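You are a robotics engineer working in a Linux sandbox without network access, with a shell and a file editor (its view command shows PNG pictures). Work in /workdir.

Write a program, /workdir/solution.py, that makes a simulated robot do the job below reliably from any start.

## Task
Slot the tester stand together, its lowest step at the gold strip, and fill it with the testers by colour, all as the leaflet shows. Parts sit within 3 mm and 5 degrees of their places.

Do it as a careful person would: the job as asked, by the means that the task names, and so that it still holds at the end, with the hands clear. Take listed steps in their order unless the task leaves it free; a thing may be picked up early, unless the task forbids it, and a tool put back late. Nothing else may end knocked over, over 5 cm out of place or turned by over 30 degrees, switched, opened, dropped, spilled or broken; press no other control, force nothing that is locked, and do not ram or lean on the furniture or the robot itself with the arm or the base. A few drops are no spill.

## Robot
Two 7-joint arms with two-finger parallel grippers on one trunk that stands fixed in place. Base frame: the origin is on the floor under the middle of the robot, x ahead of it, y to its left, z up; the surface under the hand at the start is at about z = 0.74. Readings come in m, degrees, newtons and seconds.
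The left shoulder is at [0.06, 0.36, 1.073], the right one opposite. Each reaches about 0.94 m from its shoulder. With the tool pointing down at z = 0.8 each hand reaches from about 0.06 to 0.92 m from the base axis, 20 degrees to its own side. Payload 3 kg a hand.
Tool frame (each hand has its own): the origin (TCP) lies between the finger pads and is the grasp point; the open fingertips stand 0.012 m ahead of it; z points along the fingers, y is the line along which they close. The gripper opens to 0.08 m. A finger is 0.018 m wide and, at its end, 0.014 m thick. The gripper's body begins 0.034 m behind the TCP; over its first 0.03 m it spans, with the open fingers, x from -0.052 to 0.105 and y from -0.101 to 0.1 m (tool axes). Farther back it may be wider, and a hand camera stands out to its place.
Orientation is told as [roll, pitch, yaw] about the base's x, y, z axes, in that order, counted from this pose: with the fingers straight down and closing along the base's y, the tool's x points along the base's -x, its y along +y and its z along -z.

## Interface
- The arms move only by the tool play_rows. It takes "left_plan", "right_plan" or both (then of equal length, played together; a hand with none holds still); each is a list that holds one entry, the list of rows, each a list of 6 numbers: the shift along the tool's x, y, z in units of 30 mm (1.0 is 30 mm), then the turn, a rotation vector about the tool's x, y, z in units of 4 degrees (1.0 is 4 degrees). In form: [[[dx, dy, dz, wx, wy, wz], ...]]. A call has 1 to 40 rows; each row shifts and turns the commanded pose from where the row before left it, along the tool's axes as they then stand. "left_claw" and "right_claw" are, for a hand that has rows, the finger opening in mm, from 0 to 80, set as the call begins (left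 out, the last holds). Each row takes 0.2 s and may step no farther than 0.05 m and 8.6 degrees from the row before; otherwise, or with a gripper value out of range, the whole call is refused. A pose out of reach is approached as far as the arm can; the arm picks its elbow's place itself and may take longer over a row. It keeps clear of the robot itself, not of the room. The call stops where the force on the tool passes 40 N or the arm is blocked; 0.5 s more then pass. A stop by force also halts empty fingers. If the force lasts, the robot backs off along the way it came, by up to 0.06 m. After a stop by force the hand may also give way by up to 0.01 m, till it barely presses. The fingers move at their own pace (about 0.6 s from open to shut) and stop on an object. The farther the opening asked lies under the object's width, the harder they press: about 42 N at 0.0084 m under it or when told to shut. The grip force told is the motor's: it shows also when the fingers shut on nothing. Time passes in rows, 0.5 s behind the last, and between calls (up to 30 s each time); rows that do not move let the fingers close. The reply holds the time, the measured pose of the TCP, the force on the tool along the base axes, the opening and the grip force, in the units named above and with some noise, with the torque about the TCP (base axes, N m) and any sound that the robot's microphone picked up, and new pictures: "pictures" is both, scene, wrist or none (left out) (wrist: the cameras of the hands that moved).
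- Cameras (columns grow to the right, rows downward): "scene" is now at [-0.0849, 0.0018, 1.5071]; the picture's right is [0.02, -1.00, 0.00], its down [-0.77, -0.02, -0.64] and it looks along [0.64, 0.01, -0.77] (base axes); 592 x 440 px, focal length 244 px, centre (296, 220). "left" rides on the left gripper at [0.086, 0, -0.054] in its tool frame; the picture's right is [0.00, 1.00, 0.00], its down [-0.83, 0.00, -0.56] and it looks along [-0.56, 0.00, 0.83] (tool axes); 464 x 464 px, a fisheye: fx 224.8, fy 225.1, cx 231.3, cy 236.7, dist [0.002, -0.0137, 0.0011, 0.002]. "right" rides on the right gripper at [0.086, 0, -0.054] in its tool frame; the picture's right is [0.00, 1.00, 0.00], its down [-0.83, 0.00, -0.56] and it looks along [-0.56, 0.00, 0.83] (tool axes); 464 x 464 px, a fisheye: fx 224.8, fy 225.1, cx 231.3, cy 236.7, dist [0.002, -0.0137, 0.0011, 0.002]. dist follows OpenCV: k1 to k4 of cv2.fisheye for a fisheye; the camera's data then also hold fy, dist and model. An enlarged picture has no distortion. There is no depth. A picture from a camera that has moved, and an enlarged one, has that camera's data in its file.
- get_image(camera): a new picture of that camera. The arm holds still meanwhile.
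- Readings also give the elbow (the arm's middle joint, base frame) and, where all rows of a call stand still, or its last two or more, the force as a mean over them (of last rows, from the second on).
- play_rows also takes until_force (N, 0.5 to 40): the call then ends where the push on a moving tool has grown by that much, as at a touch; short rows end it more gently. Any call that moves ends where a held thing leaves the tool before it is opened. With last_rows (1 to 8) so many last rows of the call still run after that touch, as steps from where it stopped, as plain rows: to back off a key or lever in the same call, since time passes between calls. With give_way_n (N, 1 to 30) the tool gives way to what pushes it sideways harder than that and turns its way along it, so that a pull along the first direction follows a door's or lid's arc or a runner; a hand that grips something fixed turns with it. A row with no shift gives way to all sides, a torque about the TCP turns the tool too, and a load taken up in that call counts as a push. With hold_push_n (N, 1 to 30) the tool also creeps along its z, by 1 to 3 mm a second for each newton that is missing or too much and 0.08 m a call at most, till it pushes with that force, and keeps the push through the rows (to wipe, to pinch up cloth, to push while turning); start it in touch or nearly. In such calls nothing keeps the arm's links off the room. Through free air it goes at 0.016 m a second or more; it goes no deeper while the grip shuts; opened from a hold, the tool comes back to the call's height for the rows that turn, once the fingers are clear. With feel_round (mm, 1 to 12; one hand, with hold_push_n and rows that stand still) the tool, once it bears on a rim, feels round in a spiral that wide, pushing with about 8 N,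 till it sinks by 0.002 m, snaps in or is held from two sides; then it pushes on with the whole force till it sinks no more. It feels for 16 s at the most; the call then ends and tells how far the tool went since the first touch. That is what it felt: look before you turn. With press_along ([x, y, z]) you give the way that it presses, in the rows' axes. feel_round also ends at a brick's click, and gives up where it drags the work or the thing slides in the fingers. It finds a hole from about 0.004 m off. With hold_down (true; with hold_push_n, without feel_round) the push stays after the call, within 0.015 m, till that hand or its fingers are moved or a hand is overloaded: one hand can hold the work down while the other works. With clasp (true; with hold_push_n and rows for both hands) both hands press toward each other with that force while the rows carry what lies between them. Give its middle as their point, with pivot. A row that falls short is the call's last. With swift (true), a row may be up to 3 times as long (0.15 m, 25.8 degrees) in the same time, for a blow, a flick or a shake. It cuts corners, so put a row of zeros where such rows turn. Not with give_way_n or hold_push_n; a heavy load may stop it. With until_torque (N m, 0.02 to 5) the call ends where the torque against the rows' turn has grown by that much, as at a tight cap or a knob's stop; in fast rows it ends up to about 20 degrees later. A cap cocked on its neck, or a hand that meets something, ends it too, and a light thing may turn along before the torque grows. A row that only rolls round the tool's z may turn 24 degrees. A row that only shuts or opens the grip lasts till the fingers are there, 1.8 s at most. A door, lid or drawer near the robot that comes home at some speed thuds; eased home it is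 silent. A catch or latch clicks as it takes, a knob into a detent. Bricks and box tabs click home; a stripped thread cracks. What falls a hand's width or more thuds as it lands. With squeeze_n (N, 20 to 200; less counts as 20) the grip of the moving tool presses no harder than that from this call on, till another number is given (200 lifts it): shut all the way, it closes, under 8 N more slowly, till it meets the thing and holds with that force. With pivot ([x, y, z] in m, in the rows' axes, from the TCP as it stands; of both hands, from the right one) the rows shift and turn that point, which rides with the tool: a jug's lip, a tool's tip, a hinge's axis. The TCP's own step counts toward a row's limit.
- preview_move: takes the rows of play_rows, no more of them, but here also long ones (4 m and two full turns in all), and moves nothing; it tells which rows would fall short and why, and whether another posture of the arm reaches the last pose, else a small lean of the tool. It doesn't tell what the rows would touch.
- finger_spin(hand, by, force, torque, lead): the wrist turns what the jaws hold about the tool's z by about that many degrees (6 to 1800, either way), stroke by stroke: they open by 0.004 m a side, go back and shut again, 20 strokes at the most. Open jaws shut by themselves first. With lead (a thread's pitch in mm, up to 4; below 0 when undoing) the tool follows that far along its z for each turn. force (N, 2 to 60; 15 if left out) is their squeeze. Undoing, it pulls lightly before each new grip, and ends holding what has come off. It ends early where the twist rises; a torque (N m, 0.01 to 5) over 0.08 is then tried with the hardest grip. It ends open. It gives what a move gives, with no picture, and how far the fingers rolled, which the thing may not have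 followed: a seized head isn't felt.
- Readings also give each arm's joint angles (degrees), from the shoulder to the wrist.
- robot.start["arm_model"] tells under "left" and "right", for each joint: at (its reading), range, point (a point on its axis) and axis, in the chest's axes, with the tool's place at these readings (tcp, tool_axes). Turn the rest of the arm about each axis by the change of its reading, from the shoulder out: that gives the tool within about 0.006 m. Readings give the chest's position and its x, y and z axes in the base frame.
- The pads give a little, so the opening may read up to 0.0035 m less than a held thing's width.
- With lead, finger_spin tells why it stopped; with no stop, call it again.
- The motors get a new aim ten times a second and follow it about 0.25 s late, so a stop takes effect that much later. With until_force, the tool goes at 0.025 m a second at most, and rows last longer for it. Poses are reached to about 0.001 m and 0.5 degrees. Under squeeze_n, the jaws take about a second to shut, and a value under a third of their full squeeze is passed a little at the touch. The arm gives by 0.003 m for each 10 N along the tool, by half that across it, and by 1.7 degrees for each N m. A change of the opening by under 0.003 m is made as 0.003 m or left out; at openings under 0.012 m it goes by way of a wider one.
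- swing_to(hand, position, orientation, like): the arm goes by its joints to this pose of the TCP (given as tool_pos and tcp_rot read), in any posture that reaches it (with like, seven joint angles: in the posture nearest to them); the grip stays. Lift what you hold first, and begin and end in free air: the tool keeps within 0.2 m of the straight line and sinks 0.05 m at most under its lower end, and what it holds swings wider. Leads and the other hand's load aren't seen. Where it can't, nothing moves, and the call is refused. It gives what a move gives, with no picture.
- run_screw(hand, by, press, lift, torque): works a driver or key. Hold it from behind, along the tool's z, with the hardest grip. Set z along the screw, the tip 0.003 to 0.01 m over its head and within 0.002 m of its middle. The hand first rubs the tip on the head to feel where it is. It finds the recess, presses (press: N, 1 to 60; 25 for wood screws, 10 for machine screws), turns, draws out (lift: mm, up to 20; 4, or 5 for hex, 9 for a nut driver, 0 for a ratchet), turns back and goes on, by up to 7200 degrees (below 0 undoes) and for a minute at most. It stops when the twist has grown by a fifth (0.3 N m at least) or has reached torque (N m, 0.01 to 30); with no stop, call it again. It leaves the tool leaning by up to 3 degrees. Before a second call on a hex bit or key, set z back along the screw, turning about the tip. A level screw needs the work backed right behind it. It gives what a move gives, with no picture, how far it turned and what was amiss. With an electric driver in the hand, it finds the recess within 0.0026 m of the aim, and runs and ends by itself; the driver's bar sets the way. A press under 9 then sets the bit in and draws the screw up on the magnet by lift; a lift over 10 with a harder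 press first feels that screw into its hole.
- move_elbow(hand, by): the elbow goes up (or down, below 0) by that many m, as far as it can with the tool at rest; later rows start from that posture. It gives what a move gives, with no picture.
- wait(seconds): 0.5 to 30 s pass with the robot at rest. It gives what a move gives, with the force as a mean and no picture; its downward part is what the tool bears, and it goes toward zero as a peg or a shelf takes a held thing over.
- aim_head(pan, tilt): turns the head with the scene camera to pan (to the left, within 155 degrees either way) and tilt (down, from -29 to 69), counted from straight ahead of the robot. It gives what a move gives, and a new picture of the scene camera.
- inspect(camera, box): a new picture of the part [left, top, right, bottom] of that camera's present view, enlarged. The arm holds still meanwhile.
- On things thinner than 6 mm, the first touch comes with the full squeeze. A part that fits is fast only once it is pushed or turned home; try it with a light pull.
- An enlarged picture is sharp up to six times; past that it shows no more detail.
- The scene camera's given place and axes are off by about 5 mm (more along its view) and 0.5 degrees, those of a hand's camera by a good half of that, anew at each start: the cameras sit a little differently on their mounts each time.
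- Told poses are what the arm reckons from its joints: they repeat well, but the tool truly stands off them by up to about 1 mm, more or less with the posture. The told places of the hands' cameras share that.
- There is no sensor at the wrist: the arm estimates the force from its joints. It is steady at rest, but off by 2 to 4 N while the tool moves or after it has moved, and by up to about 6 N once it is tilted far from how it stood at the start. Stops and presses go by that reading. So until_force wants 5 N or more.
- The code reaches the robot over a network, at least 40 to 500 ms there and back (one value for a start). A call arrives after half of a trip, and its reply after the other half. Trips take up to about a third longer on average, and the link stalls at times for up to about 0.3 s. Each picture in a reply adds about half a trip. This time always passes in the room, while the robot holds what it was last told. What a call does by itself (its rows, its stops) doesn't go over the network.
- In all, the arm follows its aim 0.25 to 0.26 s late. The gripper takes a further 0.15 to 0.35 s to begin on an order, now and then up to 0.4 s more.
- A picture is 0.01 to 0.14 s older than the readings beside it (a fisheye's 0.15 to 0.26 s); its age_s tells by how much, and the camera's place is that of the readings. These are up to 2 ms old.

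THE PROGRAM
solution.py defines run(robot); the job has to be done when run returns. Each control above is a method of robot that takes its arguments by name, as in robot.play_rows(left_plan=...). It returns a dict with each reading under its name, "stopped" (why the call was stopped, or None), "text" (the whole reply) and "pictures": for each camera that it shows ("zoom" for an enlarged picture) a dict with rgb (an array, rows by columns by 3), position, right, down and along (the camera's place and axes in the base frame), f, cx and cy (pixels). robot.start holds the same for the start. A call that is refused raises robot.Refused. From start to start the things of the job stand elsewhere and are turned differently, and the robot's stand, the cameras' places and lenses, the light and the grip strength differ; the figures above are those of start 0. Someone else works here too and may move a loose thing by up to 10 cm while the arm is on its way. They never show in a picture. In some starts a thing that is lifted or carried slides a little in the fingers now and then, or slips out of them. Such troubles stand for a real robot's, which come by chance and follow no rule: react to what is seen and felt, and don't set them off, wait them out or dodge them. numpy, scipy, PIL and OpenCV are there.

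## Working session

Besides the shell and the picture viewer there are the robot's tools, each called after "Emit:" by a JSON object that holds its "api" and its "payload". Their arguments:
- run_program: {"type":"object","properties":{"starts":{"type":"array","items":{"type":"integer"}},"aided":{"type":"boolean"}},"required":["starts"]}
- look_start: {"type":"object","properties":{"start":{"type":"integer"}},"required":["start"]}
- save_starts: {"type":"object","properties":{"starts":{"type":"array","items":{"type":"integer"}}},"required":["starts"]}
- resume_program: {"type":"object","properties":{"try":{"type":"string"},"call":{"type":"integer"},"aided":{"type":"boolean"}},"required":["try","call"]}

Start 0 reads:
time_s: 0.0
left_tool_pos: [0.616, 0.3231, 1.0853]
left_tcp_rot: [0.0, 0.0, 0.0]
left_contact_force: [0.0, 0.0, 0.0]
left_wrist_torque: [0.0, 0.0, 0.0]
left_finger_gap: 0.0799
left_finger_force: 0.1
left_joint angles: [3.9, 1.0, -0.1, 115.2, 0.0, 63.8, 3.8]
left_elbow: [0.1481, 0.3541, 1.387]
right_tool_pos: [0.5569, -0.2386, 1.0291]
right_tcp_rot: [0.0, 0.0, 0.0]
right_contact_force: [0.0, 0.0, 0.0]
right_wrist_torque: [0.0, 0.0, 0.0]
right_finger_gap: 0.0799
right_finger_force: 0.0
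right_joint angles: [8.8, -3.4, 4.9, 129.1, 0.4, 54.3, 13.5]
right_elbow: [0.1221, -0.343, 1.3927]
chest position: [-0.0, -0.0, 1.073]
chest axes: [[1.0, -0.0002, 0.0], [0.0002, 1.0, 0.0], [0.0, 0.0, 1.0]]
head pan, tilt: [1.3, 50.2]
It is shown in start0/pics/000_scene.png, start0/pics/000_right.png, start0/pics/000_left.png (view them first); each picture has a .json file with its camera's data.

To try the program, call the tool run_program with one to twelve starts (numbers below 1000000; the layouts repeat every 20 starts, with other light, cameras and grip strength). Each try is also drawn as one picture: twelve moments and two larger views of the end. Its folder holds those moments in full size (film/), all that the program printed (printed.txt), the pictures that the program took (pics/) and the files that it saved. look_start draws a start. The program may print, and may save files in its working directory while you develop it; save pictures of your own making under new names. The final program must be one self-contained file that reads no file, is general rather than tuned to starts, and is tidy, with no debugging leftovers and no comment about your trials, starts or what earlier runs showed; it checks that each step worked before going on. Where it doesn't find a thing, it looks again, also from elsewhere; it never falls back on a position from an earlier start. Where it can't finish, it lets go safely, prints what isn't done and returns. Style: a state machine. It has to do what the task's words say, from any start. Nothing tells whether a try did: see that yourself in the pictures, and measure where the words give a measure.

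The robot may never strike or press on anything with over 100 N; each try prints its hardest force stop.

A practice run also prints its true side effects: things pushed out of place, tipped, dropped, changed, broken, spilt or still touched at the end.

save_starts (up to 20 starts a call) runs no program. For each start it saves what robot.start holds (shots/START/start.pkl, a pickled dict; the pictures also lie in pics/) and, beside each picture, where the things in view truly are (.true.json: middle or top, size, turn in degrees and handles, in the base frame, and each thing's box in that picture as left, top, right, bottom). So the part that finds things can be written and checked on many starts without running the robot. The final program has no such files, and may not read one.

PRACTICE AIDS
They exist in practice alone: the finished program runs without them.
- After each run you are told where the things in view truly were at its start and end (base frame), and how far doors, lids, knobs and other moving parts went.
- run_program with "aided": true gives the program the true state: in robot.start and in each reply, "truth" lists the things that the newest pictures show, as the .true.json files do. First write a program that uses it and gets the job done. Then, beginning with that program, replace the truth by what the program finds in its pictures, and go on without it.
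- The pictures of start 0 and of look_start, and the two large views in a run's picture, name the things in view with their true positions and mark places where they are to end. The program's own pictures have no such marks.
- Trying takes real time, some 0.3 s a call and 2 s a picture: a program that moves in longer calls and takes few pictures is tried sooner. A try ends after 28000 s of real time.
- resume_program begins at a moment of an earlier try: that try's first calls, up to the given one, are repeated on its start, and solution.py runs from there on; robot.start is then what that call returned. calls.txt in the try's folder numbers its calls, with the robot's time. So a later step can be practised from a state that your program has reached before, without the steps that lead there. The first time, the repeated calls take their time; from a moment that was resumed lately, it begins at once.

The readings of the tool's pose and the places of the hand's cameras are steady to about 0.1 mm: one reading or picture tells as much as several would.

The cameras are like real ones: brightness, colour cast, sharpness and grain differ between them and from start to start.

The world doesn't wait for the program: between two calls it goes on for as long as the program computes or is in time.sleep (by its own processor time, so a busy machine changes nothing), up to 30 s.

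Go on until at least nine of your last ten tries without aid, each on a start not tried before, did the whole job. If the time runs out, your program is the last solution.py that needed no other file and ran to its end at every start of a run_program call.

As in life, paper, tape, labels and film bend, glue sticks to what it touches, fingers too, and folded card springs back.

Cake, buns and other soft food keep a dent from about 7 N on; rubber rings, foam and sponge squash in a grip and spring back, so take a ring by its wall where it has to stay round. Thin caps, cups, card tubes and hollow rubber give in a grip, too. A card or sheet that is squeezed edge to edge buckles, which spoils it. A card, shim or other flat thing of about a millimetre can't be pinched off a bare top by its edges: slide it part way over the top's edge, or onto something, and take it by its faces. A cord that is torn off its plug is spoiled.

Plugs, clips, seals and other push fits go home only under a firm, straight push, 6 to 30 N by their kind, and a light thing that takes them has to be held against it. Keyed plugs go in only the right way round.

```bash
cd /workdir; ls -laR . | head -50; cat start0/pics/*.json; nproc; python3 -V; pip list 2>/dev/null | head -50
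```

```text
.:
total 16
drwxr-xr-x  4 agent agent 4096 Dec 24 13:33 .
drwxr-xr-x 22 root  root  4096 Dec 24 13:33 ..
drwxr-xr-x  2 agent agent 4096 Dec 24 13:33 pics
drwxr-xr-x  3 agent agent 4096 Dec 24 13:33 start0

./pics:
total 8
drwxr-xr-x 2 agent agent 4096 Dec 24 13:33 .
drwxr-xr-x 4 agent agent 4096 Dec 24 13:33 ..

./start0:
total 12
drwxr-xr-x 3 agent agent 4096 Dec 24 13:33 .
drwxr-xr-x 4 agent agent 4096 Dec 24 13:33 ..
drwxr-xr-x 2 agent agent 4096 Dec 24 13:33 pics

./start0/pics:
total 948
drwxr-xr-x 2 agent agent   4096 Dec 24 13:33 .
drwxr-xr-x 3 agent agent   4096 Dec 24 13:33 ..
-rw-r--r-- 1 agent agent    269 Jan  1  1970 000_left.json
-rw-r--r-- 1 agent agent 264406 Jan  1  1970 000_left.png
-rw-r--r-- 1 agent agent    271 Jan  1  1970 000_right.json
-rw-r--r-- 1 agent agent 327761 Jan  1  1970 000_right.png
-rw-r--r-- 1 agent agent    198 Jan  1  1970 000_scene.json
-rw-r--r-- 1 agent agent 350449 Jan  1  1970 000_scene.png
{"position": [0.5294, 0.3231, 1.1391], "right": [-0.0003, 1.0, -0.0014], "down": [0.8276, 0.001, 0.5613], "along": [0.5613, -0.001, -0.8276], "f": 224.8, "cx": 231.3, "cy": 236.7, "fy": 225.1, "dist": [0.002, -0.0137, 0.0011, 0.002], "model": "fisheye", "age_s": 0.229}{"position": [0.4708, -0.2381, 1.0833], "right": [-0.0002, 1.0, -0.0014], "down": [0.8278, 0.0009, 0.5612], "along": [0.5612, -0.001, -0.8278], "f": 224.8, "cx": 231.3, "cy": 236.7, "fy": 225.1, "dist": [0.002, -0.0137, 0.0011, 0.002], "model": "fisheye", "age_s": 0.205}{"position": [-0.0849, 0.0018, 1.5071], "right": [0.0227, -0.9997, 0.0], "down": [-0.7678, -0.0174, -0.6405], "along": [0.6403, 0.0145, -0.768], "f": 243.6, "cx": 296.0, "cy": 220.0, "age_s": 0.035}2
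Python 3.13.15
```

View /workdir/start0/pics/000_scene.png

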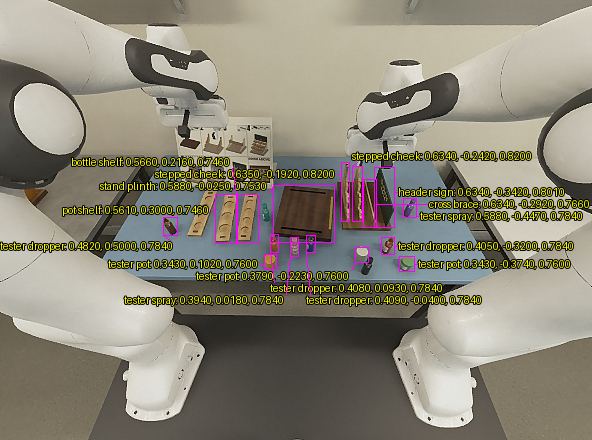

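View /workdir/start0/pics/000_right.png

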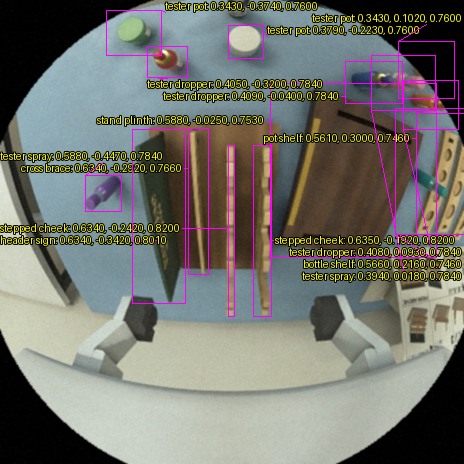

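View /workdir/start0/pics/000_left.png

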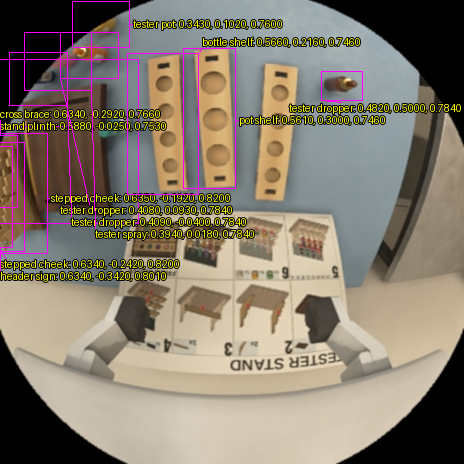

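Emit:
{"api": "save_starts", "payload": {"starts": [0,1,2,3,4,5,6,7,8,9,10,11,12,13,14,15,16,17,18,19]}}

```text
shots/0: start.pkl, pics/000_scene.true.json, pics/000_right.true.json, pics/000_left.true.json
shots/1: start.pkl, pics/000_scene.true.json, pics/000_right.true.json, pics/000_left.true.json
shots/2: start.pkl, pics/000_scene.true.json, pics/000_right.true.json, pics/000_left.true.json
shots/3: start.pkl, pics/000_scene.true.json, pics/000_right.true.json, pics/000_left.true.json
shots/4: start.pkl, pics/000_scene.true.json, pics/000_right.true.json, pics/000_left.true.json
shots/5: start.pkl, pics/000_scene.true.json, pics/000_right.true.json, pics/000_left.true.json
shots/6: start.pkl, pics/000_scene.true.json, pics/000_right.true.json, pics/000_left.true.json
shots/7: start.pkl, pics/000_scene.true.json, pics/000_right.true.json, pics/000_left.true.json
shots/8: start.pkl, pics/000_scene.true.json, pics/000_right.true.json, pics/000_left.true.json
shots/9: start.pkl, pics/000_scene.true.json, pics/000_right.true.json, pics/000_left.true.json
shots/10: start.pkl, pics/000_scene.true.json, pics/000_right.true.json, pics/000_left.true.json
shots/11: start.pkl, pics/000_scene.true.json, pics/000_right.true.json, pics/000_left.true.json
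shots/12: start.pkl, pics/000_scene.true.json, pics/000_right.true.json, pics/000_left.true.json
shots/13: start.pkl, pics/000_scene.true.json, pics/000_right.true.json, pics/000_left.true.json
shots/14: start.pkl, pics/000_scene.true.json, pics/000_right.true.json, pics/000_left.true.json
shots/15: start.pkl, pics/000_scene.true.json, pics/000_right.true.json, pics/000_left.true.json
shots/16: start.pkl, pics/000_scene.true.json, pics/000_right.true.json, pics/000_left.true.json
shots/17: start.pkl, pics/000_scene.true.json, pics/000_right.true.json, pics/000_left.true.json
shots/18: start.pkl, pics/000_scene.true.json, pics/000_right.true.json, pics/000_left.true.json
shots/19: start.pkl, pics/000_scene.true.json, pics/000_right.true.json, pics/000_left.true.json
```

Emit:
{"api": "look_start", "payload": {"start": 1}}

```text
time_s: 0.0
left_tool_pos: [0.4994, 0.3309, 1.0573]
left_tcp_rot: [0.0, 0.0, 0.0]
left_contact_force: [0.0, 0.0, 0.0]
left_wrist_torque: [0.0, 0.0, 0.0]
left_finger_gap: 0.0801
left_finger_force: 0.1
left_joint angles: [-0.8, -17.6, 4.3, 139.7, 1.5, 57.8, 2.5]
left_elbow: [0.0432, 0.3541, 1.3988]
right_tool_pos: [0.5817, -0.1113, 1.0586]
right_tcp_rot: [0.0, 0.0, 0.0]
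right_contact_force: [0.0, 0.0, 0.0]
right_wrist_torque: [0.0, 0.0, 0.0]
right_finger_gap: 0.0801
right_finger_force: 0.1
right_joint angles: [20.6, 5.8, 5.1, 113.1, -0.6, 61.1, 25.9]
right_elbow: [0.164, -0.3129, 1.3789]
chest position: [0.0, 0.0002, 1.0729]
chest axes: [[1.0, -0.0002, 0.0], [0.0002, 1.0, 0.0], [0.0, 0.0, 1.0]]
head pan, tilt: [9.0, 47.7]
pictures: runs/002_start1/pics/000_scene.png, runs/002_start1/pics/000_right.png, runs/002_start1/pics/000_left.png
```

```bash
cd /workdir; ls shots/0 shots/0/pics; cat shots/0/pics/000_scene.true.json; echo; python3 -c "
import pickle
d=pickle.load(open('shots/0/start.pkl','rb'))
for k,v in d.items():
    if k=='pictures':
        for c,p in v.items(): print(c,{a:(b if a!='rgb' else b.shape) for a,b in p.items()})
    else: print(k,repr(v))
"; python3 -c "import numpy,scipy,cv2,PIL;print(numpy.__version__,scipy.__version__,cv2.__version__,PIL.__version__)"; python3 -c "import matplotlib"; free -g
```

```text
shots/0:
pics
start.pkl

shots/0/pics:
000_left.json
000_left.png
000_left.true.json
000_right.json
000_right.png
000_right.true.json
000_scene.json
000_scene.png
000_scene.true.json
{"time_s": 0.0, "things": [{"name": "stand plinth", "centre": [0.588, -0.025, 0.753], "size": [0.27, 0.224, 0.026], "yaw": -7.0, "tilt": 0, "foot_top_z": [0.74, 0.766], "box": [273, 185, 334, 242]}, {"name": "stepped cheek", "centre": [0.635, -0.192, 0.82], "size": [0.204, 0.009, 0.149], "yaw": 0.0, "tilt": 0, "foot_top_z": [0.746, 0.895], "box": [341, 162, 349, 221]}, {"name": "stepped cheek", "centre": [0.634, -0.242, 0.82], "size": [0.204, 0.009, 0.149], "yaw": 0.0, "tilt": 0, "foot_top_z": [0.746, 0.895], "box": [352, 166, 362, 221]}, {"name": "cross brace", "centre": [0.634, -0.292, 0.766], "size": [0.25, 0.006, 0.04], "yaw":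 0.0, "tilt": 0, "foot_top_z": [0.746, 0.786], "box": [363, 179, 376, 227]}, {"name": "header sign", "centre": [0.634, -0.342, 0.801], "size": [0.25, 0.006, 0.11], "yaw": 0.0, "tilt": 0, "foot_top_z": [0.746, 0.856], "box": [374, 167, 394, 227]}, {"name": "tester pot", "centre": [0.379, -0.223, 0.76], "size": [0.04, 0.04, 0.041], "yaw": 20.0, "tilt": 0, "foot_top_z": [0.74, 0.781], "box": [355, 247, 368, 262]}, {"name": "tester pot", "centre": [0.343, 0.102, 0.76], "size": [0.04, 0.04, 0.041], "yaw": 78.0, "tilt": 0, "foot_top_z": [0.74, 0.781], "box": [264, 254, 276, 269]}, {"name": "tester pot", "centre": [0.343, -0.374, 0.76], "size": [0.04, 0.04, 0.041], "yaw": -153.0, "tilt": 0, "foot_top_z": [0.74, 0.781], "box": [399, 256, 414, 271]}, {"name": "pot shelf", "centre": [0.561, 0.3, 0.746], "size": [0.25, 0.054, 0.012], "yaw": 3.0, "tilt": 0, "foot_top_z": [0.74, 0.752], "box": [215, 194, 237, 243]}, {"name": "tester dropper", "centre": [0.482, 0.5, 0.784], "size": [0.028, 0.028, 0.089], "yaw": 134.0, "tilt": 0, "foot_top_z": [0.74, 0.829], "box": [163, 217, 177, 235]}, {"name": "tester dropper", "centre": [0.405, -0.32, 0.784], "size": [0.028, 0.028, 0.089], "yaw": -160.0, "tilt": 0, "foot_top_z": [0.74, 0.829], "box": [381, 237, 394, 254]}, {"name": "tester dropper", "centre": [0.408, 0.093, 0.784], "size": [0.028, 0.028, 0.089], "yaw": 99.0, "tilt": 0, "foot_top_z": [0.74, 0.829], "box": [270, 234, 278, 252]}, {"name": "tester dropper", "centre": [0.409, -0.04, 0.784], "size": [0.028, 0.028, 0.089], "yaw": -175.0, "tilt": 0, "foot_top_z": [0.74, 0.829], "box": [306, 235, 315, 252]}, {"name": "bottle shelf", "centre": [0.566, 0.216, 0.746], "size": [0.25, 0.054, 0.012], "yaw": 0.0, "tilt": 0, "foot_top_z": [0.74, 0.752], "box": [236, 194, 258, 242]}, {"name": "tester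 spray", "centre": [0.394, 0.018, 0.784], "size": [0.028, 0.028, 0.088], "yaw": -60.0, "tilt": 0, "foot_top_z": [0.74, 0.828], "box": [290, 237, 298, 256]}, {"name": "tester spray", "centre": [0.588, -0.447, 0.784], "size": [0.028, 0.028, 0.088], "yaw": 37.0, "tilt": 0, "foot_top_z": [0.74, 0.828], "box": [403, 198, 416, 217]}]}
stopped None
text 'time_s: 0.0\nleft_tool_pos: [0.616, 0.3231, 1.0853]\nleft_tcp_rot: [0.0, 0.0, 0.0]\nleft_contact_force: [0.0, 0.0, 0.0]\nleft_wrist_torque: [0.0, 0.0, 0.0]\nleft_finger_gap: 0.0799\nleft_finger_force: 0.1\nleft_joint angles: [3.9, 1.0, -0.1, 115.2, 0.0, 63.8, 3.8]\nleft_elbow: [0.1481, 0.3541, 1.387]\nright_tool_pos: [0.5569, -0.2386, 1.0291]\nright_tcp_rot: [0.0, 0.0, 0.0]\nright_contact_force: [0.0, 0.0, 0.0]\nright_wrist_torque: [0.0, 0.0, 0.0]\nright_finger_gap: 0.0799\nright_finger_force: 0.0\nright_joint angles: [8.8, -3.4, 4.9, 129.1, 0.4, 54.3, 13.5]\nright_elbow: [0.1221, -0.343, 1.3927]\nchest position: [-0.0, -0.0, 1.073]\nchest axes: [[1.0, -0.0002, 0.0], [0.0002, 1.0, 0.0], [0.0, 0.0, 1.0]]\nhead pan, tilt: [1.3, 50.2]'
time_s 0.0
left_tool_pos [0.616, 0.3231, 1.0853]
left_tcp_rot [0.0, 0.0, 0.0]
left_contact_force [0.0, 0.0, 0.0]
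left_wrist_torque [0.0, 0.0, 0.0]
left_finger_gap 0.0799
left_finger_force 0.1
left_joint angles [3.9, 1.0, -0.1, 115.2, 0.0, 63.8, 3.8]
left_elbow [0.1481, 0.3541, 1.387]
right_tool_pos [0.5569, -0.2386, 1.0291]
right_tcp_rot [0.0, 0.0, 0.0]
right_contact_force [0.0, 0.0, 0.0]
right_wrist_torque [0.0, 0.0, 0.0]
right_finger_gap 0.0799
right_finger_force 0.0
right_joint angles [8.8, -3.4, 4.9, 129.1, 0.4, 54.3, 13.5]
right_elbow [0.1221, -0.343, 1.3927]
chest position [-0.0, -0.0, 1.073]
chest axes [[1.0, -0.0002, 0.0], [0.0002, 1.0, 0.0], [0.0, 0.0, 1.0]]
head pan, tilt [1.3, 50.2]
scene {'position': array([-0.0849,  0.0018,  1.5071]), 'right': array([ 0.0227, -0.9997,  0.    ]), 'down': array([-0.7678, -0.0174, -0.6405]), 'along': array([ 0.6403,  0.0145, -0.768 ]), 'f': 243.6, 'cx': 296.0, 'cy': 220.0, 'age_s': 0.035, 'rgb': (440, 592, 3)}
right {'position': array([ 0.4708, -0.2381,  1.0833]), 'right': array([-2.0e-04,  1.0e+00, -1.4e-03]), 'down': array([0.8278, 0.0009, 0.5612]), 'along': array([ 0.5612, -0.001 , -0.8278]), 'f': 224.8, 'cx': 231.3, 'cy': 236.7, 'fy': 225.1, 'dist': array([ 0.002 , -0.0137,  0.0011,  0.002 ]), 'model': 'fisheye', 'age_s': 0.205, 'rgb': (464, 464, 3)}
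left {'position': array([0.5294, 0.3231, 1.1391]), 'right': array([-3.0e-04,  1.0e+00, -1.4e-03]), 'down': array([0.8276, 0.001 , 0.5613]), 'along': array([ 0.5613, -0.001 , -0.8276]), 'f': 224.8, 'cx': 231.3, 'cy': 236.7, 'fy': 225.1, 'dist': array([ 0.002 , -0.0137,  0.0011,  0.002 ]), 'model': 'fisheye', 'age_s': 0.229, 'rgb': (464, 464, 3)}
arm_model {'left': {'at': [3.92, 1.01, -0.14, 115.16, 0.0, 63.84, 3.76], 'range': [[-164.0, 164.0], [-99.0, 99.0], [-164.0, 164.0], [6.0, 174.0], [-164.0, 164.0], [-33.0, 179.0], [-209.0, 119.0]], 'point': [[0.06, 0.36, 0.0], [0.06, 0.36, 0.0], [0.0656, 0.3596, 0.316], [0.1479, 0.3542, 0.3145], [0.5281, 0.3291, 0.2192], [0.5281, 0.3291, 0.2192], [0.6158, 0.3233, 0.1122]], 'axis': [[0.0, 0.0, -1.0], [0.0683, 0.9977, 0.0], [-0.0176, 0.0012, -0.9998], [0.0658, 0.9978, 0.0], [-0.8955, 0.0591, 0.4411], [0.0658, 0.9978, 0.0], [0.0002, 0.0, 1.0]], 'slides': [False, False, False, False, False, False, False], 'tcp': [0.6158, 0.3233, 0.0122], 'tool_axes': [[-1.0, 0.0003, 0.0002], [0.0003, 1.0, 0.0], [-0.0002, 0.0, -1.0]]}, 'right': {'at': [8.83, -3.38, 4.88, 129.09, 0.36, 54.3, 13.51], 'range': [[-164.0, 164.0], [-99.0, 99.0], [-164.0, 164.0], [6.0, 174.0], [-164.0, 164.0], [-33.0, 179.0], [-209.0, 119.0]], 'point': [[0.06, -0.36, 0.0], [0.06, -0.36, 0.0], [0.0416, -0.3629, 0.3155], [0.1216, -0.3433, 0.3203], [0.4715, -0.2589, 0.163], [0.4715, -0.2589, 0.163], [0.557, -0.2383, 0.056]], 'axis': [[0.0, 0.0, 1.0], [-0.1534, 0.9882, 0.0], [-0.0583, -0.009, 0.9983], [-0.2368, 0.9715, -0.005], [0.7894, 0.1894, -0.5839], [-0.2333, 0.9724, 0.0001], [-0.0004, 0.0, -1.0]], 'slides': [False, False, False, False, False, False, False], 'tcp': [0.5569, -0.2383, -0.044], 'tool_axes': [[-1.0, 0.0003, 0.0004], [0.0003, 1.0, 0.0], [-0.0004, 0.0, -1.0]]}}
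2.3.5 1.16.1 4.12.0 12.3.0
               total        used        free      shared  buff/cache   available
Mem:               3           0           3           0           0           3
Swap:              0           0           0Traceback (most recent call last):
  File "<string>", line 1, in <module>
    import matplotlib
ModuleNotFoundError: No module named 'matplotlib'
```

View /workdir/runs/002_start1/pics/000_scene.png

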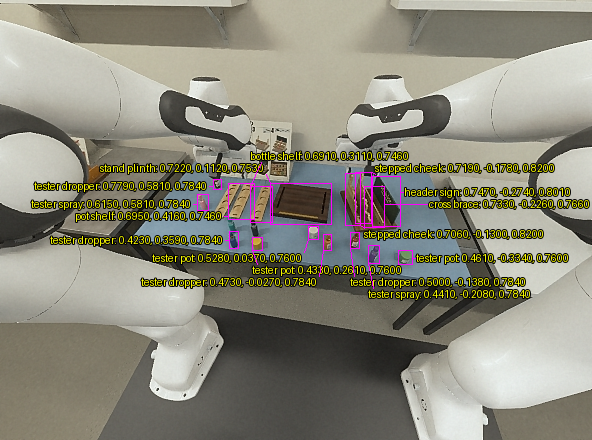

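```bash
cd /workdir; mkdir -p tmp; cat > tmp/mont.py <<'E'
import pickle,cv2,numpy as np,json
for k in range(2):
    ims=[]
    for s in range(k*10,k*10+10):
        d=pickle.load(open(f'shots/{s}/start.pkl','rb'))
        im=d['pictures']['scene']['rgb'][90:300,110:490,::-1]
        im=cv2.resize(im,None,fx=2,fy=2,interpolation=cv2.INTER_CUBIC)
        cv2.putText(im,str(s),(5,30),0,1,(0,0,255),2)
        ims.append(im)
    cv2.imwrite(f'tmp/m{k}.png',np.vstack([np.hstack(ims[i:i+2]) for i in range(0,10,2)]))
for s in range(20):
    T={}
    for c in ['scene','left','right']:
        for t in json.load(open(f'shots/{s}/pics/000_{c}.true.json'))['things']:
            T[(t['name'],tuple(t['centre']))]=t
    print(s)
    for k,t in sorted(T.items()):
        if not t['name'].startswith('tester'): print('  ',t['name'],t['centre'],t['size'],t['yaw'],t['tilt'])
    print('   ',[(t['name'][7:10],t['centre'][:2]) for k,t in sorted(T.items()) if t['name'].startswith('tester')])
E
python3 tmp/mont.py
cat > solution.py <<'E'
def run(robot):
    r=robot.get_image(camera='scene')
    robot.inspect(camera='scene',box=[170,110,290,200])
    robot.inspect(camera='scene',box=[260,160,410,270])
    robot.inspect(camera='scene',box=[160,170,290,280])
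    robot.inspect(camera='left',box=[90,200,360,400])
    robot.inspect(camera='left',box=[110,200,230,290])
    robot.inspect(camera='left',box=[220,200,340,290])
    robot.inspect(camera='left',box=[110,270,230,370])
    robot.inspect(camera='left',box=[220,270,340,370])
    robot.inspect(camera='left',box=[130,40,310,210])
    r=robot.inspect(camera='right',box=[120,110,300,320])
    print(r['text'])
    print({k:v for k,v in r['pictures']['zoom'].items() if k!='rgb'}, r['pictures']['zoom']['rgb'].shape)
E
```

```text
0
   bottle shelf [0.566, 0.216, 0.746] [0.25, 0.054, 0.012] 0.0 0
   cross brace [0.634, -0.292, 0.766] [0.25, 0.006, 0.04] 0.0 0
   header sign [0.634, -0.342, 0.801] [0.25, 0.006, 0.11] 0.0 0
   pot shelf [0.561, 0.3, 0.746] [0.25, 0.054, 0.012] 3.0 0
   stand plinth [0.588, -0.025, 0.753] [0.27, 0.224, 0.026] -7.0 0
   stepped cheek [0.634, -0.242, 0.82] [0.204, 0.009, 0.149] 0.0 0
   stepped cheek [0.635, -0.192, 0.82] [0.204, 0.009, 0.149] 0.0 0
    [('dro', [0.405, -0.32]), ('dro', [0.408, 0.093]), ('dro', [0.409, -0.04]), ('dro', [0.482, 0.5]), ('pot', [0.343, -0.374]), ('pot', [0.343, 0.102]), ('pot', [0.379, -0.223]), ('spr', [0.394, 0.018]), ('spr', [0.588, -0.447])]
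1
   bottle shelf [0.691, 0.311, 0.746] [0.25, 0.054, 0.012] 2.0 0
   cross brace [0.733, -0.226, 0.766] [0.25, 0.006, 0.04] 16.0 0
   header sign [0.747, -0.274, 0.801] [0.25, 0.006, 0.11] 16.0 0
   pot shelf [0.695, 0.416, 0.746] [0.25, 0.054, 0.012] 1.0 0
   stand plinth [0.722, 0.112, 0.753] [0.27, 0.224, 0.026] -92.0 0
   stepped cheek [0.706, -0.13, 0.82] [0.204, 0.009, 0.149] 16.0 0
   stepped cheek [0.719, -0.178, 0.82] [0.204, 0.009, 0.149] 16.0 0
    [('dro', [0.423, 0.359]), ('dro', [0.473, -0.027]), ('dro', [0.5, -0.138]), ('dro', [0.779, 0.581]), ('pot', [0.433, 0.261]), ('pot', [0.461, -0.334]), ('pot', [0.528, 0.037]), ('spr', [0.441, -0.208]), ('spr', [0.615, 0.581])]
2
   bottle shelf [0.589, 0.222, 0.746] [0.25, 0.054, 0.012] 2.0 0
   cross brace [0.594, -0.281, 0.766] [0.25, 0.006, 0.04] 2.0 0
   header sign [0.596, -0.331, 0.801] [0.25, 0.006, 0.11] 2.0 0
   pot shelf [0.589, 0.322, 0.746] [0.25, 0.054, 0.012] -1.0 0
   stand plinth [0.591, 0.016, 0.753] [0.27, 0.224, 0.026] -101.0 0
   stepped cheek [0.59, -0.181, 0.82] [0.204, 0.009, 0.149] 2.0 0
   stepped cheek [0.592, -0.231, 0.82] [0.204, 0.009, 0.149] 2.0 0
    [('dro', [0.346, -0.117]), ('dro', [0.413, -0.121]), ('dro', [0.413, 0.209]), ('dro', [0.642, -0.395]), ('pot', [0.34, 0.242]), ('pot', [0.373, -0.21]), ('pot', [0.433, -0.407]), ('spr', [0.41, -0.046]), ('spr', [0.513, -0.436])]
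3
   bottle shelf [0.566, 0.257, 0.746] [0.25, 0.054, 0.012] -4.0 0
   cross brace [0.585, -0.235, 0.766] [0.25, 0.006, 0.04] 0.0 0
   header sign [0.585, -0.285, 0.801] [0.25, 0.006, 0.11] 0.0 0
   pot shelf [0.578, 0.356, 0.746] [0.25, 0.054, 0.012] -2.0 0
   stand plinth [0.606, 0.054, 0.753] [0.27, 0.224, 0.026] 82.0 0
   stepped cheek [0.585, -0.185, 0.82] [0.204, 0.009, 0.149] 0.0 0
   stepped cheek [0.585, -0.135, 0.82] [0.204, 0.009, 0.149] 0.0 0
    [('dro', [0.361, -0.091]), ('dro', [0.402, 0.309]), ('dro', [0.412, -0.337]), ('dro', [0.431, -0.042]), ('pot', [0.366, -0.243]), ('pot', [0.397, -0.157]), ('pot', [0.414, 0.079]), ('spr', [0.409, 0.016]), ('spr', [0.624, -0.36])]
4
   bottle shelf [0.567, 0.128, 0.746] [0.25, 0.054, 0.012] -2.0 0
   cross brace [0.629, -0.365, 0.766] [0.25, 0.006, 0.04] -1.0 0
   header sign [0.628, -0.415, 0.801] [0.25, 0.006, 0.11] -1.0 0
   pot shelf [0.604, 0.214, 0.746] [0.25, 0.054, 0.012] 0.0 0
   stand plinth [0.592, -0.071, 0.753] [0.27, 0.224, 0.026] -86.0 0
   stepped cheek [0.631, -0.315, 0.82] [0.204, 0.009, 0.149] -1.0 0
   stepped cheek [0.632, -0.265, 0.82] [0.204, 0.009, 0.149] -1.0 0
    [('dro', [0.33, -0.268]), ('dro', [0.373, 0.098]), ('dro', [0.401, 0.284]), ('dro', [0.407, -0.422]), ('pot', [0.347, -0.376]), ('pot', [0.355, 0.161]), ('pot', [0.422, -0.031]), ('spr', [0.353, -0.158]), ('spr', [0.424, -0.296])]
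5
   bottle shelf [0.586, 0.216, 0.746] [0.25, 0.054, 0.012] -6.0 0
   cross brace [0.621, -0.307, 0.766] [0.25, 0.006, 0.04] 3.0 0
   header sign [0.624, -0.357, 0.801] [0.25, 0.006, 0.11] 3.0 0
   pot shelf [0.58, 0.306, 0.746] [0.25, 0.054, 0.012] -1.0 0
   stand plinth [0.597, 0.009, 0.753] [0.27, 0.224, 0.026] -97.0 0
   stepped cheek [0.617, -0.207, 0.82] [0.204, 0.009, 0.149] 3.0 0
   stepped cheek [0.619, -0.257, 0.82] [0.204, 0.009, 0.149] 3.0 0
    [('dro', [0.374, -0.233]), ('dro', [0.375, 0.309]), ('dro', [0.379, 0.141]), ('dro', [0.405, -0.053]), ('pot', [0.418, -0.169]), ('pot', [0.43, -0.333]), ('pot', [0.471, 0.387]), ('spr', [0.328, -0.108]), ('spr', [0.329, 0.001])]
6
   bottle shelf [0.532, 0.187, 0.746] [0.25, 0.054, 0.012] 13.0 0
   cross brace [0.605, -0.349, 0.766] [0.25, 0.006, 0.04] 5.0 0
   header sign [0.609, -0.399, 0.801] [0.25, 0.006, 0.11] 5.0 0
   pot shelf [0.504, 0.468, 0.746] [0.25, 0.054, 0.012] 178.0 0
   stand plinth [0.676, -0.07, 0.753] [0.27, 0.224, 0.026] -176.0 0
   stepped cheek [0.596, -0.249, 0.82] [0.204, 0.009, 0.149] 5.0 0
   stepped cheek [0.601, -0.299, 0.82] [0.204, 0.009, 0.149] 5.0 0
    [('dro', [0.353, 0.165]), ('dro', [0.367, 0.335]), ('dro', [0.385, -0.162]), ('dro', [0.549, -0.478]), ('pot', [0.314, -0.109]), ('pot', [0.343, -0.305]), ('pot', [0.423, 0.025]), ('spr', [0.391, -0.048]), ('spr', [0.566, 0.097])]
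7
   bottle shelf [0.719, 0.279, 0.746] [0.25, 0.054, 0.012] -2.0 0
   cross brace [0.8, -0.262, 0.766] [0.25, 0.006, 0.04] -4.0 0
   header sign [0.796, -0.312, 0.801] [0.25, 0.006, 0.11] -4.0 0
   pot shelf [0.695, 0.359, 0.746] [0.25, 0.054, 0.012] 3.0 0
   stand plinth [0.738, 0.064, 0.753] [0.27, 0.224, 0.026] -105.0 0
   stepped cheek [0.803, -0.213, 0.82] [0.204, 0.009, 0.149] -4.0 0
   stepped cheek [0.807, -0.163, 0.82] [0.204, 0.009, 0.149] -4.0 0
    [('dro', [0.479, -0.316]), ('dro', [0.499, -0.058]), ('dro', [0.5, 0.399]), ('dro', [0.515, 0.023]), ('pot', [0.512, -0.166]), ('pot', [0.597, -0.199]), ('pot', [0.62, 0.466]), ('spr', [0.481, 0.275]), ('spr', [0.496, 0.189])]
8
   bottle shelf [0.586, 0.175, 0.746] [0.25, 0.054, 0.012] -3.0 0
   cross brace [0.594, -0.329, 0.766] [0.25, 0.006, 0.04] -1.0 0
   header sign [0.593, -0.379, 0.801] [0.25, 0.006, 0.11] -1.0 0
   pot shelf [0.551, 0.276, 0.746] [0.25, 0.054, 0.012] 0.0 0
   stand plinth [0.613, -0.032, 0.753] [0.27, 0.224, 0.026] -84.0 0
   stepped cheek [0.595, -0.279, 0.82] [0.204, 0.009, 0.149] -1.0 0
   stepped cheek [0.596, -0.229, 0.82] [0.204, 0.009, 0.149] -1.0 0
    [('dro', [0.36, -0.02]), ('dro', [0.367, 0.348]), ('dro', [0.401, 0.212]), ('dro', [0.765, -0.443]), ('pot', [0.348, -0.245]), ('pot', [0.405, 0.095]), ('pot', [0.419, -0.149]), ('spr', [0.333, 0.112]), ('spr', [0.464, -0.501])]
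9
   bottle shelf [0.697, 0.323, 0.746] [0.25, 0.054, 0.012] 2.0 0
   cross brace [0.724, -0.175, 0.766] [0.25, 0.006, 0.04] 4.0 0
   header sign [0.728, -0.225, 0.801] [0.25, 0.006, 0.11] 4.0 0
   pot shelf [0.695, 0.414, 0.746] [0.25, 0.054, 0.012] -179.0 0
   stand plinth [0.808, 0.091, 0.753] [0.27, 0.224, 0.026] -180.0 0
   stepped cheek [0.716, -0.075, 0.82] [0.204, 0.009, 0.149] 4.0 0
   stepped cheek [0.72, -0.125, 0.82] [0.204, 0.009, 0.149] 4.0 0
    [('dro', [0.429, -0.185]), ('dro', [0.483, 0.214]), ('dro', [0.499, -0.166]), ('dro', [0.603, 0.026]), ('pot', [0.444, -0.285]), ('pot', [0.487, 0.007]), ('pot', [0.516, 0.09]), ('spr', [0.425, 0.384]), ('spr', [0.438, -0.101])]
10
   bottle shelf [0.568, 0.186, 0.746] [0.25, 0.054, 0.012] -7.0 0
   cross brace [0.6, -0.311, 0.766] [0.25, 0.006, 0.04] 12.0 0
   header sign [0.61, -0.36, 0.801] [0.25, 0.006, 0.11] 12.0 0
   pot shelf [0.574, 0.282, 0.746] [0.25, 0.054, 0.012] -3.0 0
   stand plinth [0.689, -0.013, 0.753] [0.27, 0.224, 0.026] 91.0 0
   stepped cheek [0.58, -0.213, 0.82] [0.204, 0.009, 0.149] 12.0 0
   stepped cheek [0.59, -0.262, 0.82] [0.204, 0.009, 0.149] 12.0 0
    [('dro', [0.374, 0.118]), ('dro', [0.375, 0.025]), ('dro', [0.401, -0.143]), ('dro', [0.412, 0.317]), ('pot', [0.327, 0.27]), ('pot', [0.371, -0.28]), ('pot', [0.444, 0.029]), ('spr', [0.329, -0.039]), ('spr', [0.419, 0.408])]
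11
   bottle shelf [0.567, 0.259, 0.746] [0.25, 0.054, 0.012] 1.0 0
   cross brace [0.567, -0.204, 0.766] [0.25, 0.006, 0.04] -1.0 0
   header sign [0.566, -0.254, 0.801] [0.25, 0.006, 0.11] -1.0 0
   pot shelf [0.599, 0.345, 0.746] [0.25, 0.054, 0.012] -2.0 0
   stand plinth [0.571, 0.074, 0.753] [0.27, 0.224, 0.026] -91.0 0
   stepped cheek [0.567, -0.154, 0.82] [0.204, 0.009, 0.149] -1.0 0
   stepped cheek [0.568, -0.104, 0.82] [0.204, 0.009, 0.149] -1.0 0
    [('dro', [0.339, -0.157]), ('dro', [0.384, 0.082]), ('dro', [0.404, 0.399]), ('dro', [0.727, -0.377]), ('pot', [0.348, -0.343]), ('pot', [0.388, 0.333]), ('pot', [0.541, -0.355]), ('spr', [0.343, 0.451]), ('spr', [0.377, -0.274])]
12
   bottle shelf [0.642, 0.162, 0.746] [0.25, 0.054, 0.012] -10.0 0
   cross brace [0.726, -0.343, 0.766] [0.25, 0.006, 0.04] -2.0 0
   header sign [0.724, -0.393, 0.801] [0.25, 0.006, 0.11] -2.0 0
   pot shelf [0.685, 0.255, 0.746] [0.25, 0.054, 0.012] 0.0 0
   stand plinth [0.711, -0.055, 0.753] [0.27, 0.224, 0.026] -94.0 0
   stepped cheek [0.728, -0.293, 0.82] [0.204, 0.009, 0.149] -2.0 0
   stepped cheek [0.73, -0.243, 0.82] [0.204, 0.009, 0.149] -2.0 0
    [('dro', [0.437, -0.289]), ('dro', [0.463, 0.254]), ('dro', [0.5, 0.396]), ('dro', [0.514, -0.08]), ('pot', [0.514, 0.035]), ('pot', [0.524, -0.293]), ('pot', [0.684, -0.507]), ('spr', [0.433, -0.36]), ('spr', [0.47, 0.142])]
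13
   bottle shelf [0.691, 0.127, 0.746] [0.25, 0.054, 0.012] -3.0 0
   cross brace [0.711, -0.419, 0.766] [0.25, 0.006, 0.04] -6.0 0
   header sign [0.706, -0.469, 0.801] [0.25, 0.006, 0.11] -6.0 0
   pot shelf [0.663, 0.244, 0.746] [0.25, 0.054, 0.012] 15.0 0
   stand plinth [0.71, -0.075, 0.753] [0.27, 0.224, 0.026] -81.0 0
   stepped cheek [0.717, -0.37, 0.82] [0.204, 0.009, 0.149] -6.0 0
   stepped cheek [0.722, -0.32, 0.82] [0.204, 0.009, 0.149] -6.0 0
    [('dro', [0.441, 0.119]), ('dro', [0.493, 0.176]), ('dro', [0.5, -0.433]), ('dro', [0.505, 0.246]), ('pot', [0.497, 0.091]), ('pot', [0.5, -0.361]), ('pot', [0.512, -0.014]), ('spr', [0.462, -0.263]), ('spr', [0.478, -0.142])]
14
   bottle shelf [0.652, 0.144, 0.746] [0.25, 0.054, 0.012] 0.0 0
   cross brace [0.66, -0.338, 0.766] [0.25, 0.006, 0.04] 6.0 0
   header sign [0.665, -0.388, 0.801] [0.25, 0.006, 0.11] 6.0 0
   pot shelf [0.611, 0.235, 0.746] [0.25, 0.054, 0.012] 10.0 0
   stand plinth [0.649, -0.038, 0.753] [0.27, 0.224, 0.026] -92.0 0
   stepped cheek [0.65, -0.238, 0.82] [0.204, 0.009, 0.149] 6.0 0
   stepped cheek [0.655, -0.288, 0.82] [0.204, 0.009, 0.149] 6.0 0
    [('dro', [0.398, -0.003]), ('dro', [0.433, 0.419]), ('dro', [0.44, -0.413]), ('dro', [0.447, 0.126]), ('pot', [0.411, -0.292]), ('pot', [0.461, -0.042]), ('pot', [0.484, 0.047]), ('spr', [0.437, -0.208]), ('spr', [0.632, 0.437])]
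15
   bottle shelf [0.485, 0.17, 0.746] [0.25, 0.054, 0.012] 0.0 0
   cross brace [0.476, -0.377, 0.766] [0.25, 0.006, 0.04] -17.0 0
   header sign [0.461, -0.425, 0.801] [0.25, 0.006, 0.11] -17.0 0
   pot shelf [0.468, 0.262, 0.746] [0.25, 0.054, 0.012] 0.0 0
   stand plinth [0.504, -0.08, 0.753] [0.27, 0.224, 0.026] 2.0 0
   stepped cheek [0.49, -0.329, 0.82] [0.204, 0.009, 0.149] -17.0 0
   stepped cheek [0.505, -0.282, 0.82] [0.204, 0.009, 0.149] -17.0 0
    [('dro', [0.234, -0.135]), ('dro', [0.242, 0.158]), ('dro', [0.315, 0.054]), ('dro', [0.481, 0.084]), ('pot', [0.253, -0.436]), ('pot', [0.309, -0.031]), ('pot', [0.346, 0.42]), ('spr', [0.242, -0.274]), ('spr', [0.311, -0.147])]
16
   bottle shelf [0.658, 0.207, 0.746] [0.25, 0.054, 0.012] 6.0 0
   cross brace [0.701, -0.22, 0.766] [0.25, 0.006, 0.04] -2.0 0
   header sign [0.699, -0.27, 0.801] [0.25, 0.006, 0.11] -2.0 0
   pot shelf [0.619, 0.316, 0.746] [0.25, 0.054, 0.012] 4.0 0
   stand plinth [0.768, 0.037, 0.753] [0.27, 0.224, 0.026] -180.0 0
   stepped cheek [0.702, -0.171, 0.82] [0.204, 0.009, 0.149] -2.0 0
   stepped cheek [0.704, -0.121, 0.82] [0.204, 0.009, 0.149] -2.0 0
    [('dro', [0.459, 0.318]), ('dro', [0.464, -0.329]), ('dro', [0.524, -0.011]), ('dro', [0.754, -0.406]), ('pot', [0.468, 0.466]), ('pot', [0.484, -0.215]), ('pot', [0.556, -0.395]), ('spr', [0.578, 0.064]), ('spr', [0.579, -0.045])]
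17
   bottle shelf [0.471, 0.184, 0.746] [0.25, 0.054, 0.012] 0.0 0
   cross brace [0.6, -0.326, 0.766] [0.25, 0.006, 0.04] -1.0 0
   header sign [0.6, -0.376, 0.801] [0.25, 0.006, 0.11] -1.0 0
   pot shelf [0.471, 0.265, 0.746] [0.25, 0.054, 0.012] 3.0 0
   stand plinth [0.503, -0.039, 0.753] [0.27, 0.224, 0.026] -94.0 0
   stepped cheek [0.601, -0.276, 0.82] [0.204, 0.009, 0.149] -1.0 0
   stepped cheek [0.602, -0.226, 0.82] [0.204, 0.009, 0.149] -1.0 0
    [('dro', [0.258, -0.144]), ('dro', [0.29, 0.123]), ('dro', [0.295, 0.35]), ('dro', [0.387, -0.3]), ('pot', [0.268, 0.221]), ('pot', [0.328, -0.224]), ('pot', [0.354, -0.375]), ('spr', [0.291, -0.043]), ('spr', [0.341, -0.445])]
18
   bottle shelf [0.613, 0.259, 0.746] [0.25, 0.054, 0.012] 0.0 0
   cross brace [0.607, -0.261, 0.766] [0.25, 0.006, 0.04] 5.0 0
   header sign [0.612, -0.31, 0.801] [0.25, 0.006, 0.11] 5.0 0
   pot shelf [0.603, 0.349, 0.746] [0.25, 0.054, 0.012] 2.0 0
   stand plinth [0.611, 0.053, 0.753] [0.27, 0.224, 0.026] -91.0 0
   stepped cheek [0.599, -0.161, 0.82] [0.204, 0.009, 0.149] 5.0 0
   stepped cheek [0.603, -0.211, 0.82] [0.204, 0.009, 0.149] 5.0 0
    [('dro', [0.358, 0.268]), ('dro', [0.374, -0.113]), ('dro', [0.425, 0.341]), ('dro', [0.458, -0.38]), ('pot', [0.379, -0.019]), ('pot', [0.393, -0.205]), ('pot', [0.425, 0.202]), ('spr', [0.37, 0.127]), ('spr', [0.441, 0.28])]
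19
   bottle shelf [0.556, 0.221, 0.746] [0.25, 0.054, 0.012] 3.0 0
   cross brace [0.641, -0.326, 0.766] [0.25, 0.006, 0.04] -14.0 0
   header sign [0.629, -0.374, 0.801] [0.25, 0.006, 0.11] -14.0 0
   pot shelf [0.559, 0.32, 0.746] [0.25, 0.054, 0.012] -2.0 0
   stand plinth [0.615, -0.019, 0.753] [0.27, 0.224, 0.026] -174.0 0
   stepped cheek [0.654, -0.277, 0.82] [0.204, 0.009, 0.149] -14.0 0
   stepped cheek [0.666, -0.229, 0.82] [0.204, 0.009, 0.149] -14.0 0
    [('dro', [0.352, -0.405]), ('dro', [0.401, 0.388]), ('dro', [0.402, 0.45]), ('dro', [0.423, -0.278]), ('pot', [0.342, -0.062]), ('pot', [0.398, -0.136]), ('pot', [0.416, 0.016]), ('spr', [0.349, 0.201]), ('spr', [0.399, 0.125])]
```

Emit:
{"api": "run_program", "payload": {"starts": [0]}}

```text
start 0: the program ran to its end; ended at 1 s after 11 calls; force stops 0; side effects: none; picture: runs/003_start0/film.png
truly, at the start (base frame, m): stand plinth middle [0.588, -0.025, 0.753], turned -7.0 degrees; stepped cheek middle [0.635, -0.192, 0.82], turned 0.0 degrees; stepped cheek middle [0.634, -0.242, 0.82], turned 0.0 degrees; cross brace middle [0.634, -0.292, 0.766], turned 0.0 degrees; header sign middle [0.634, -0.342, 0.801], turned 0.0 degrees; tester pot middle [0.379, -0.223, 0.76], turned 20.0 degrees; tester pot middle [0.343, 0.102, 0.76], turned 78.0 degrees; tester pot middle [0.343, -0.374, 0.76], turned -153.0 degrees; pot shelf middle [0.561, 0.3, 0.746], turned 3.0 degrees; tester dropper middle [0.482, 0.5, 0.784], turned 134.0 degrees; tester dropper middle [0.405, -0.32, 0.784], turned -160.0 degrees; tester dropper middle [0.408, 0.093, 0.784], turned 99.0 degrees; tester dropper middle [0.409, -0.04, 0.784], turned -175.0 degrees; bottle shelf middle [0.566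, 0.216, 0.746], turned 0.0 degrees; tester spray middle [0.394, 0.018, 0.784], turned -60.0 degrees; tester spray middle [0.588, -0.447, 0.784], turned 37.0 degrees
truly, at the end (base frame, m): stand plinth middle [0.588, -0.025, 0.753], turned -7.0 degrees; stepped cheek middle [0.635, -0.192, 0.82], turned 0.0 degrees; stepped cheek middle [0.634, -0.242, 0.82], turned 0.0 degrees; cross brace middle [0.634, -0.292, 0.766], turned 0.0 degrees; header sign middle [0.634, -0.342, 0.801], turned 0.0 degrees; tester pot middle [0.379, -0.223, 0.76], turned 20.0 degrees; tester pot middle [0.343, 0.102, 0.76], turned 78.0 degrees; tester pot middle [0.343, -0.374, 0.76], turned -153.0 degrees; pot shelf middle [0.561, 0.3, 0.746], turned 3.0 degrees; tester dropper middle [0.482, 0.5, 0.784], turned 134.0 degrees; tester dropper middle [0.405, -0.32, 0.784], turned -160.0 degrees; tester dropper middle [0.408, 0.093, 0.784], turned 99.0 degrees; tester dropper middle [0.409, -0.04, 0.784], turned -175.0 degrees; bottle shelf middle [0.566, 0.216, 0.746], turned 0.0 degrees; tester spray middle [0.394, 0.018, 0.784], turned -60.0 degrees; tester spray middle [0.588, -0.447, 0.784], turned 37.0 degrees
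1.83 times; it has an f, cx and cy of its own
{'position': array([ 0.4708, -0.238 ,  1.0833]), 'right': array([-5.0e-04,  1.0e+00, -1.4e-03]), 'down': array([0.8278, 0.0011, 0.5611]), 'along': array([ 0.5611, -0.0009, -0.8278]), 'f': 411.0, 'cx': 285.6, 'cy': 288.5, 'age_s': 0.175} (464, 464, 3)
```

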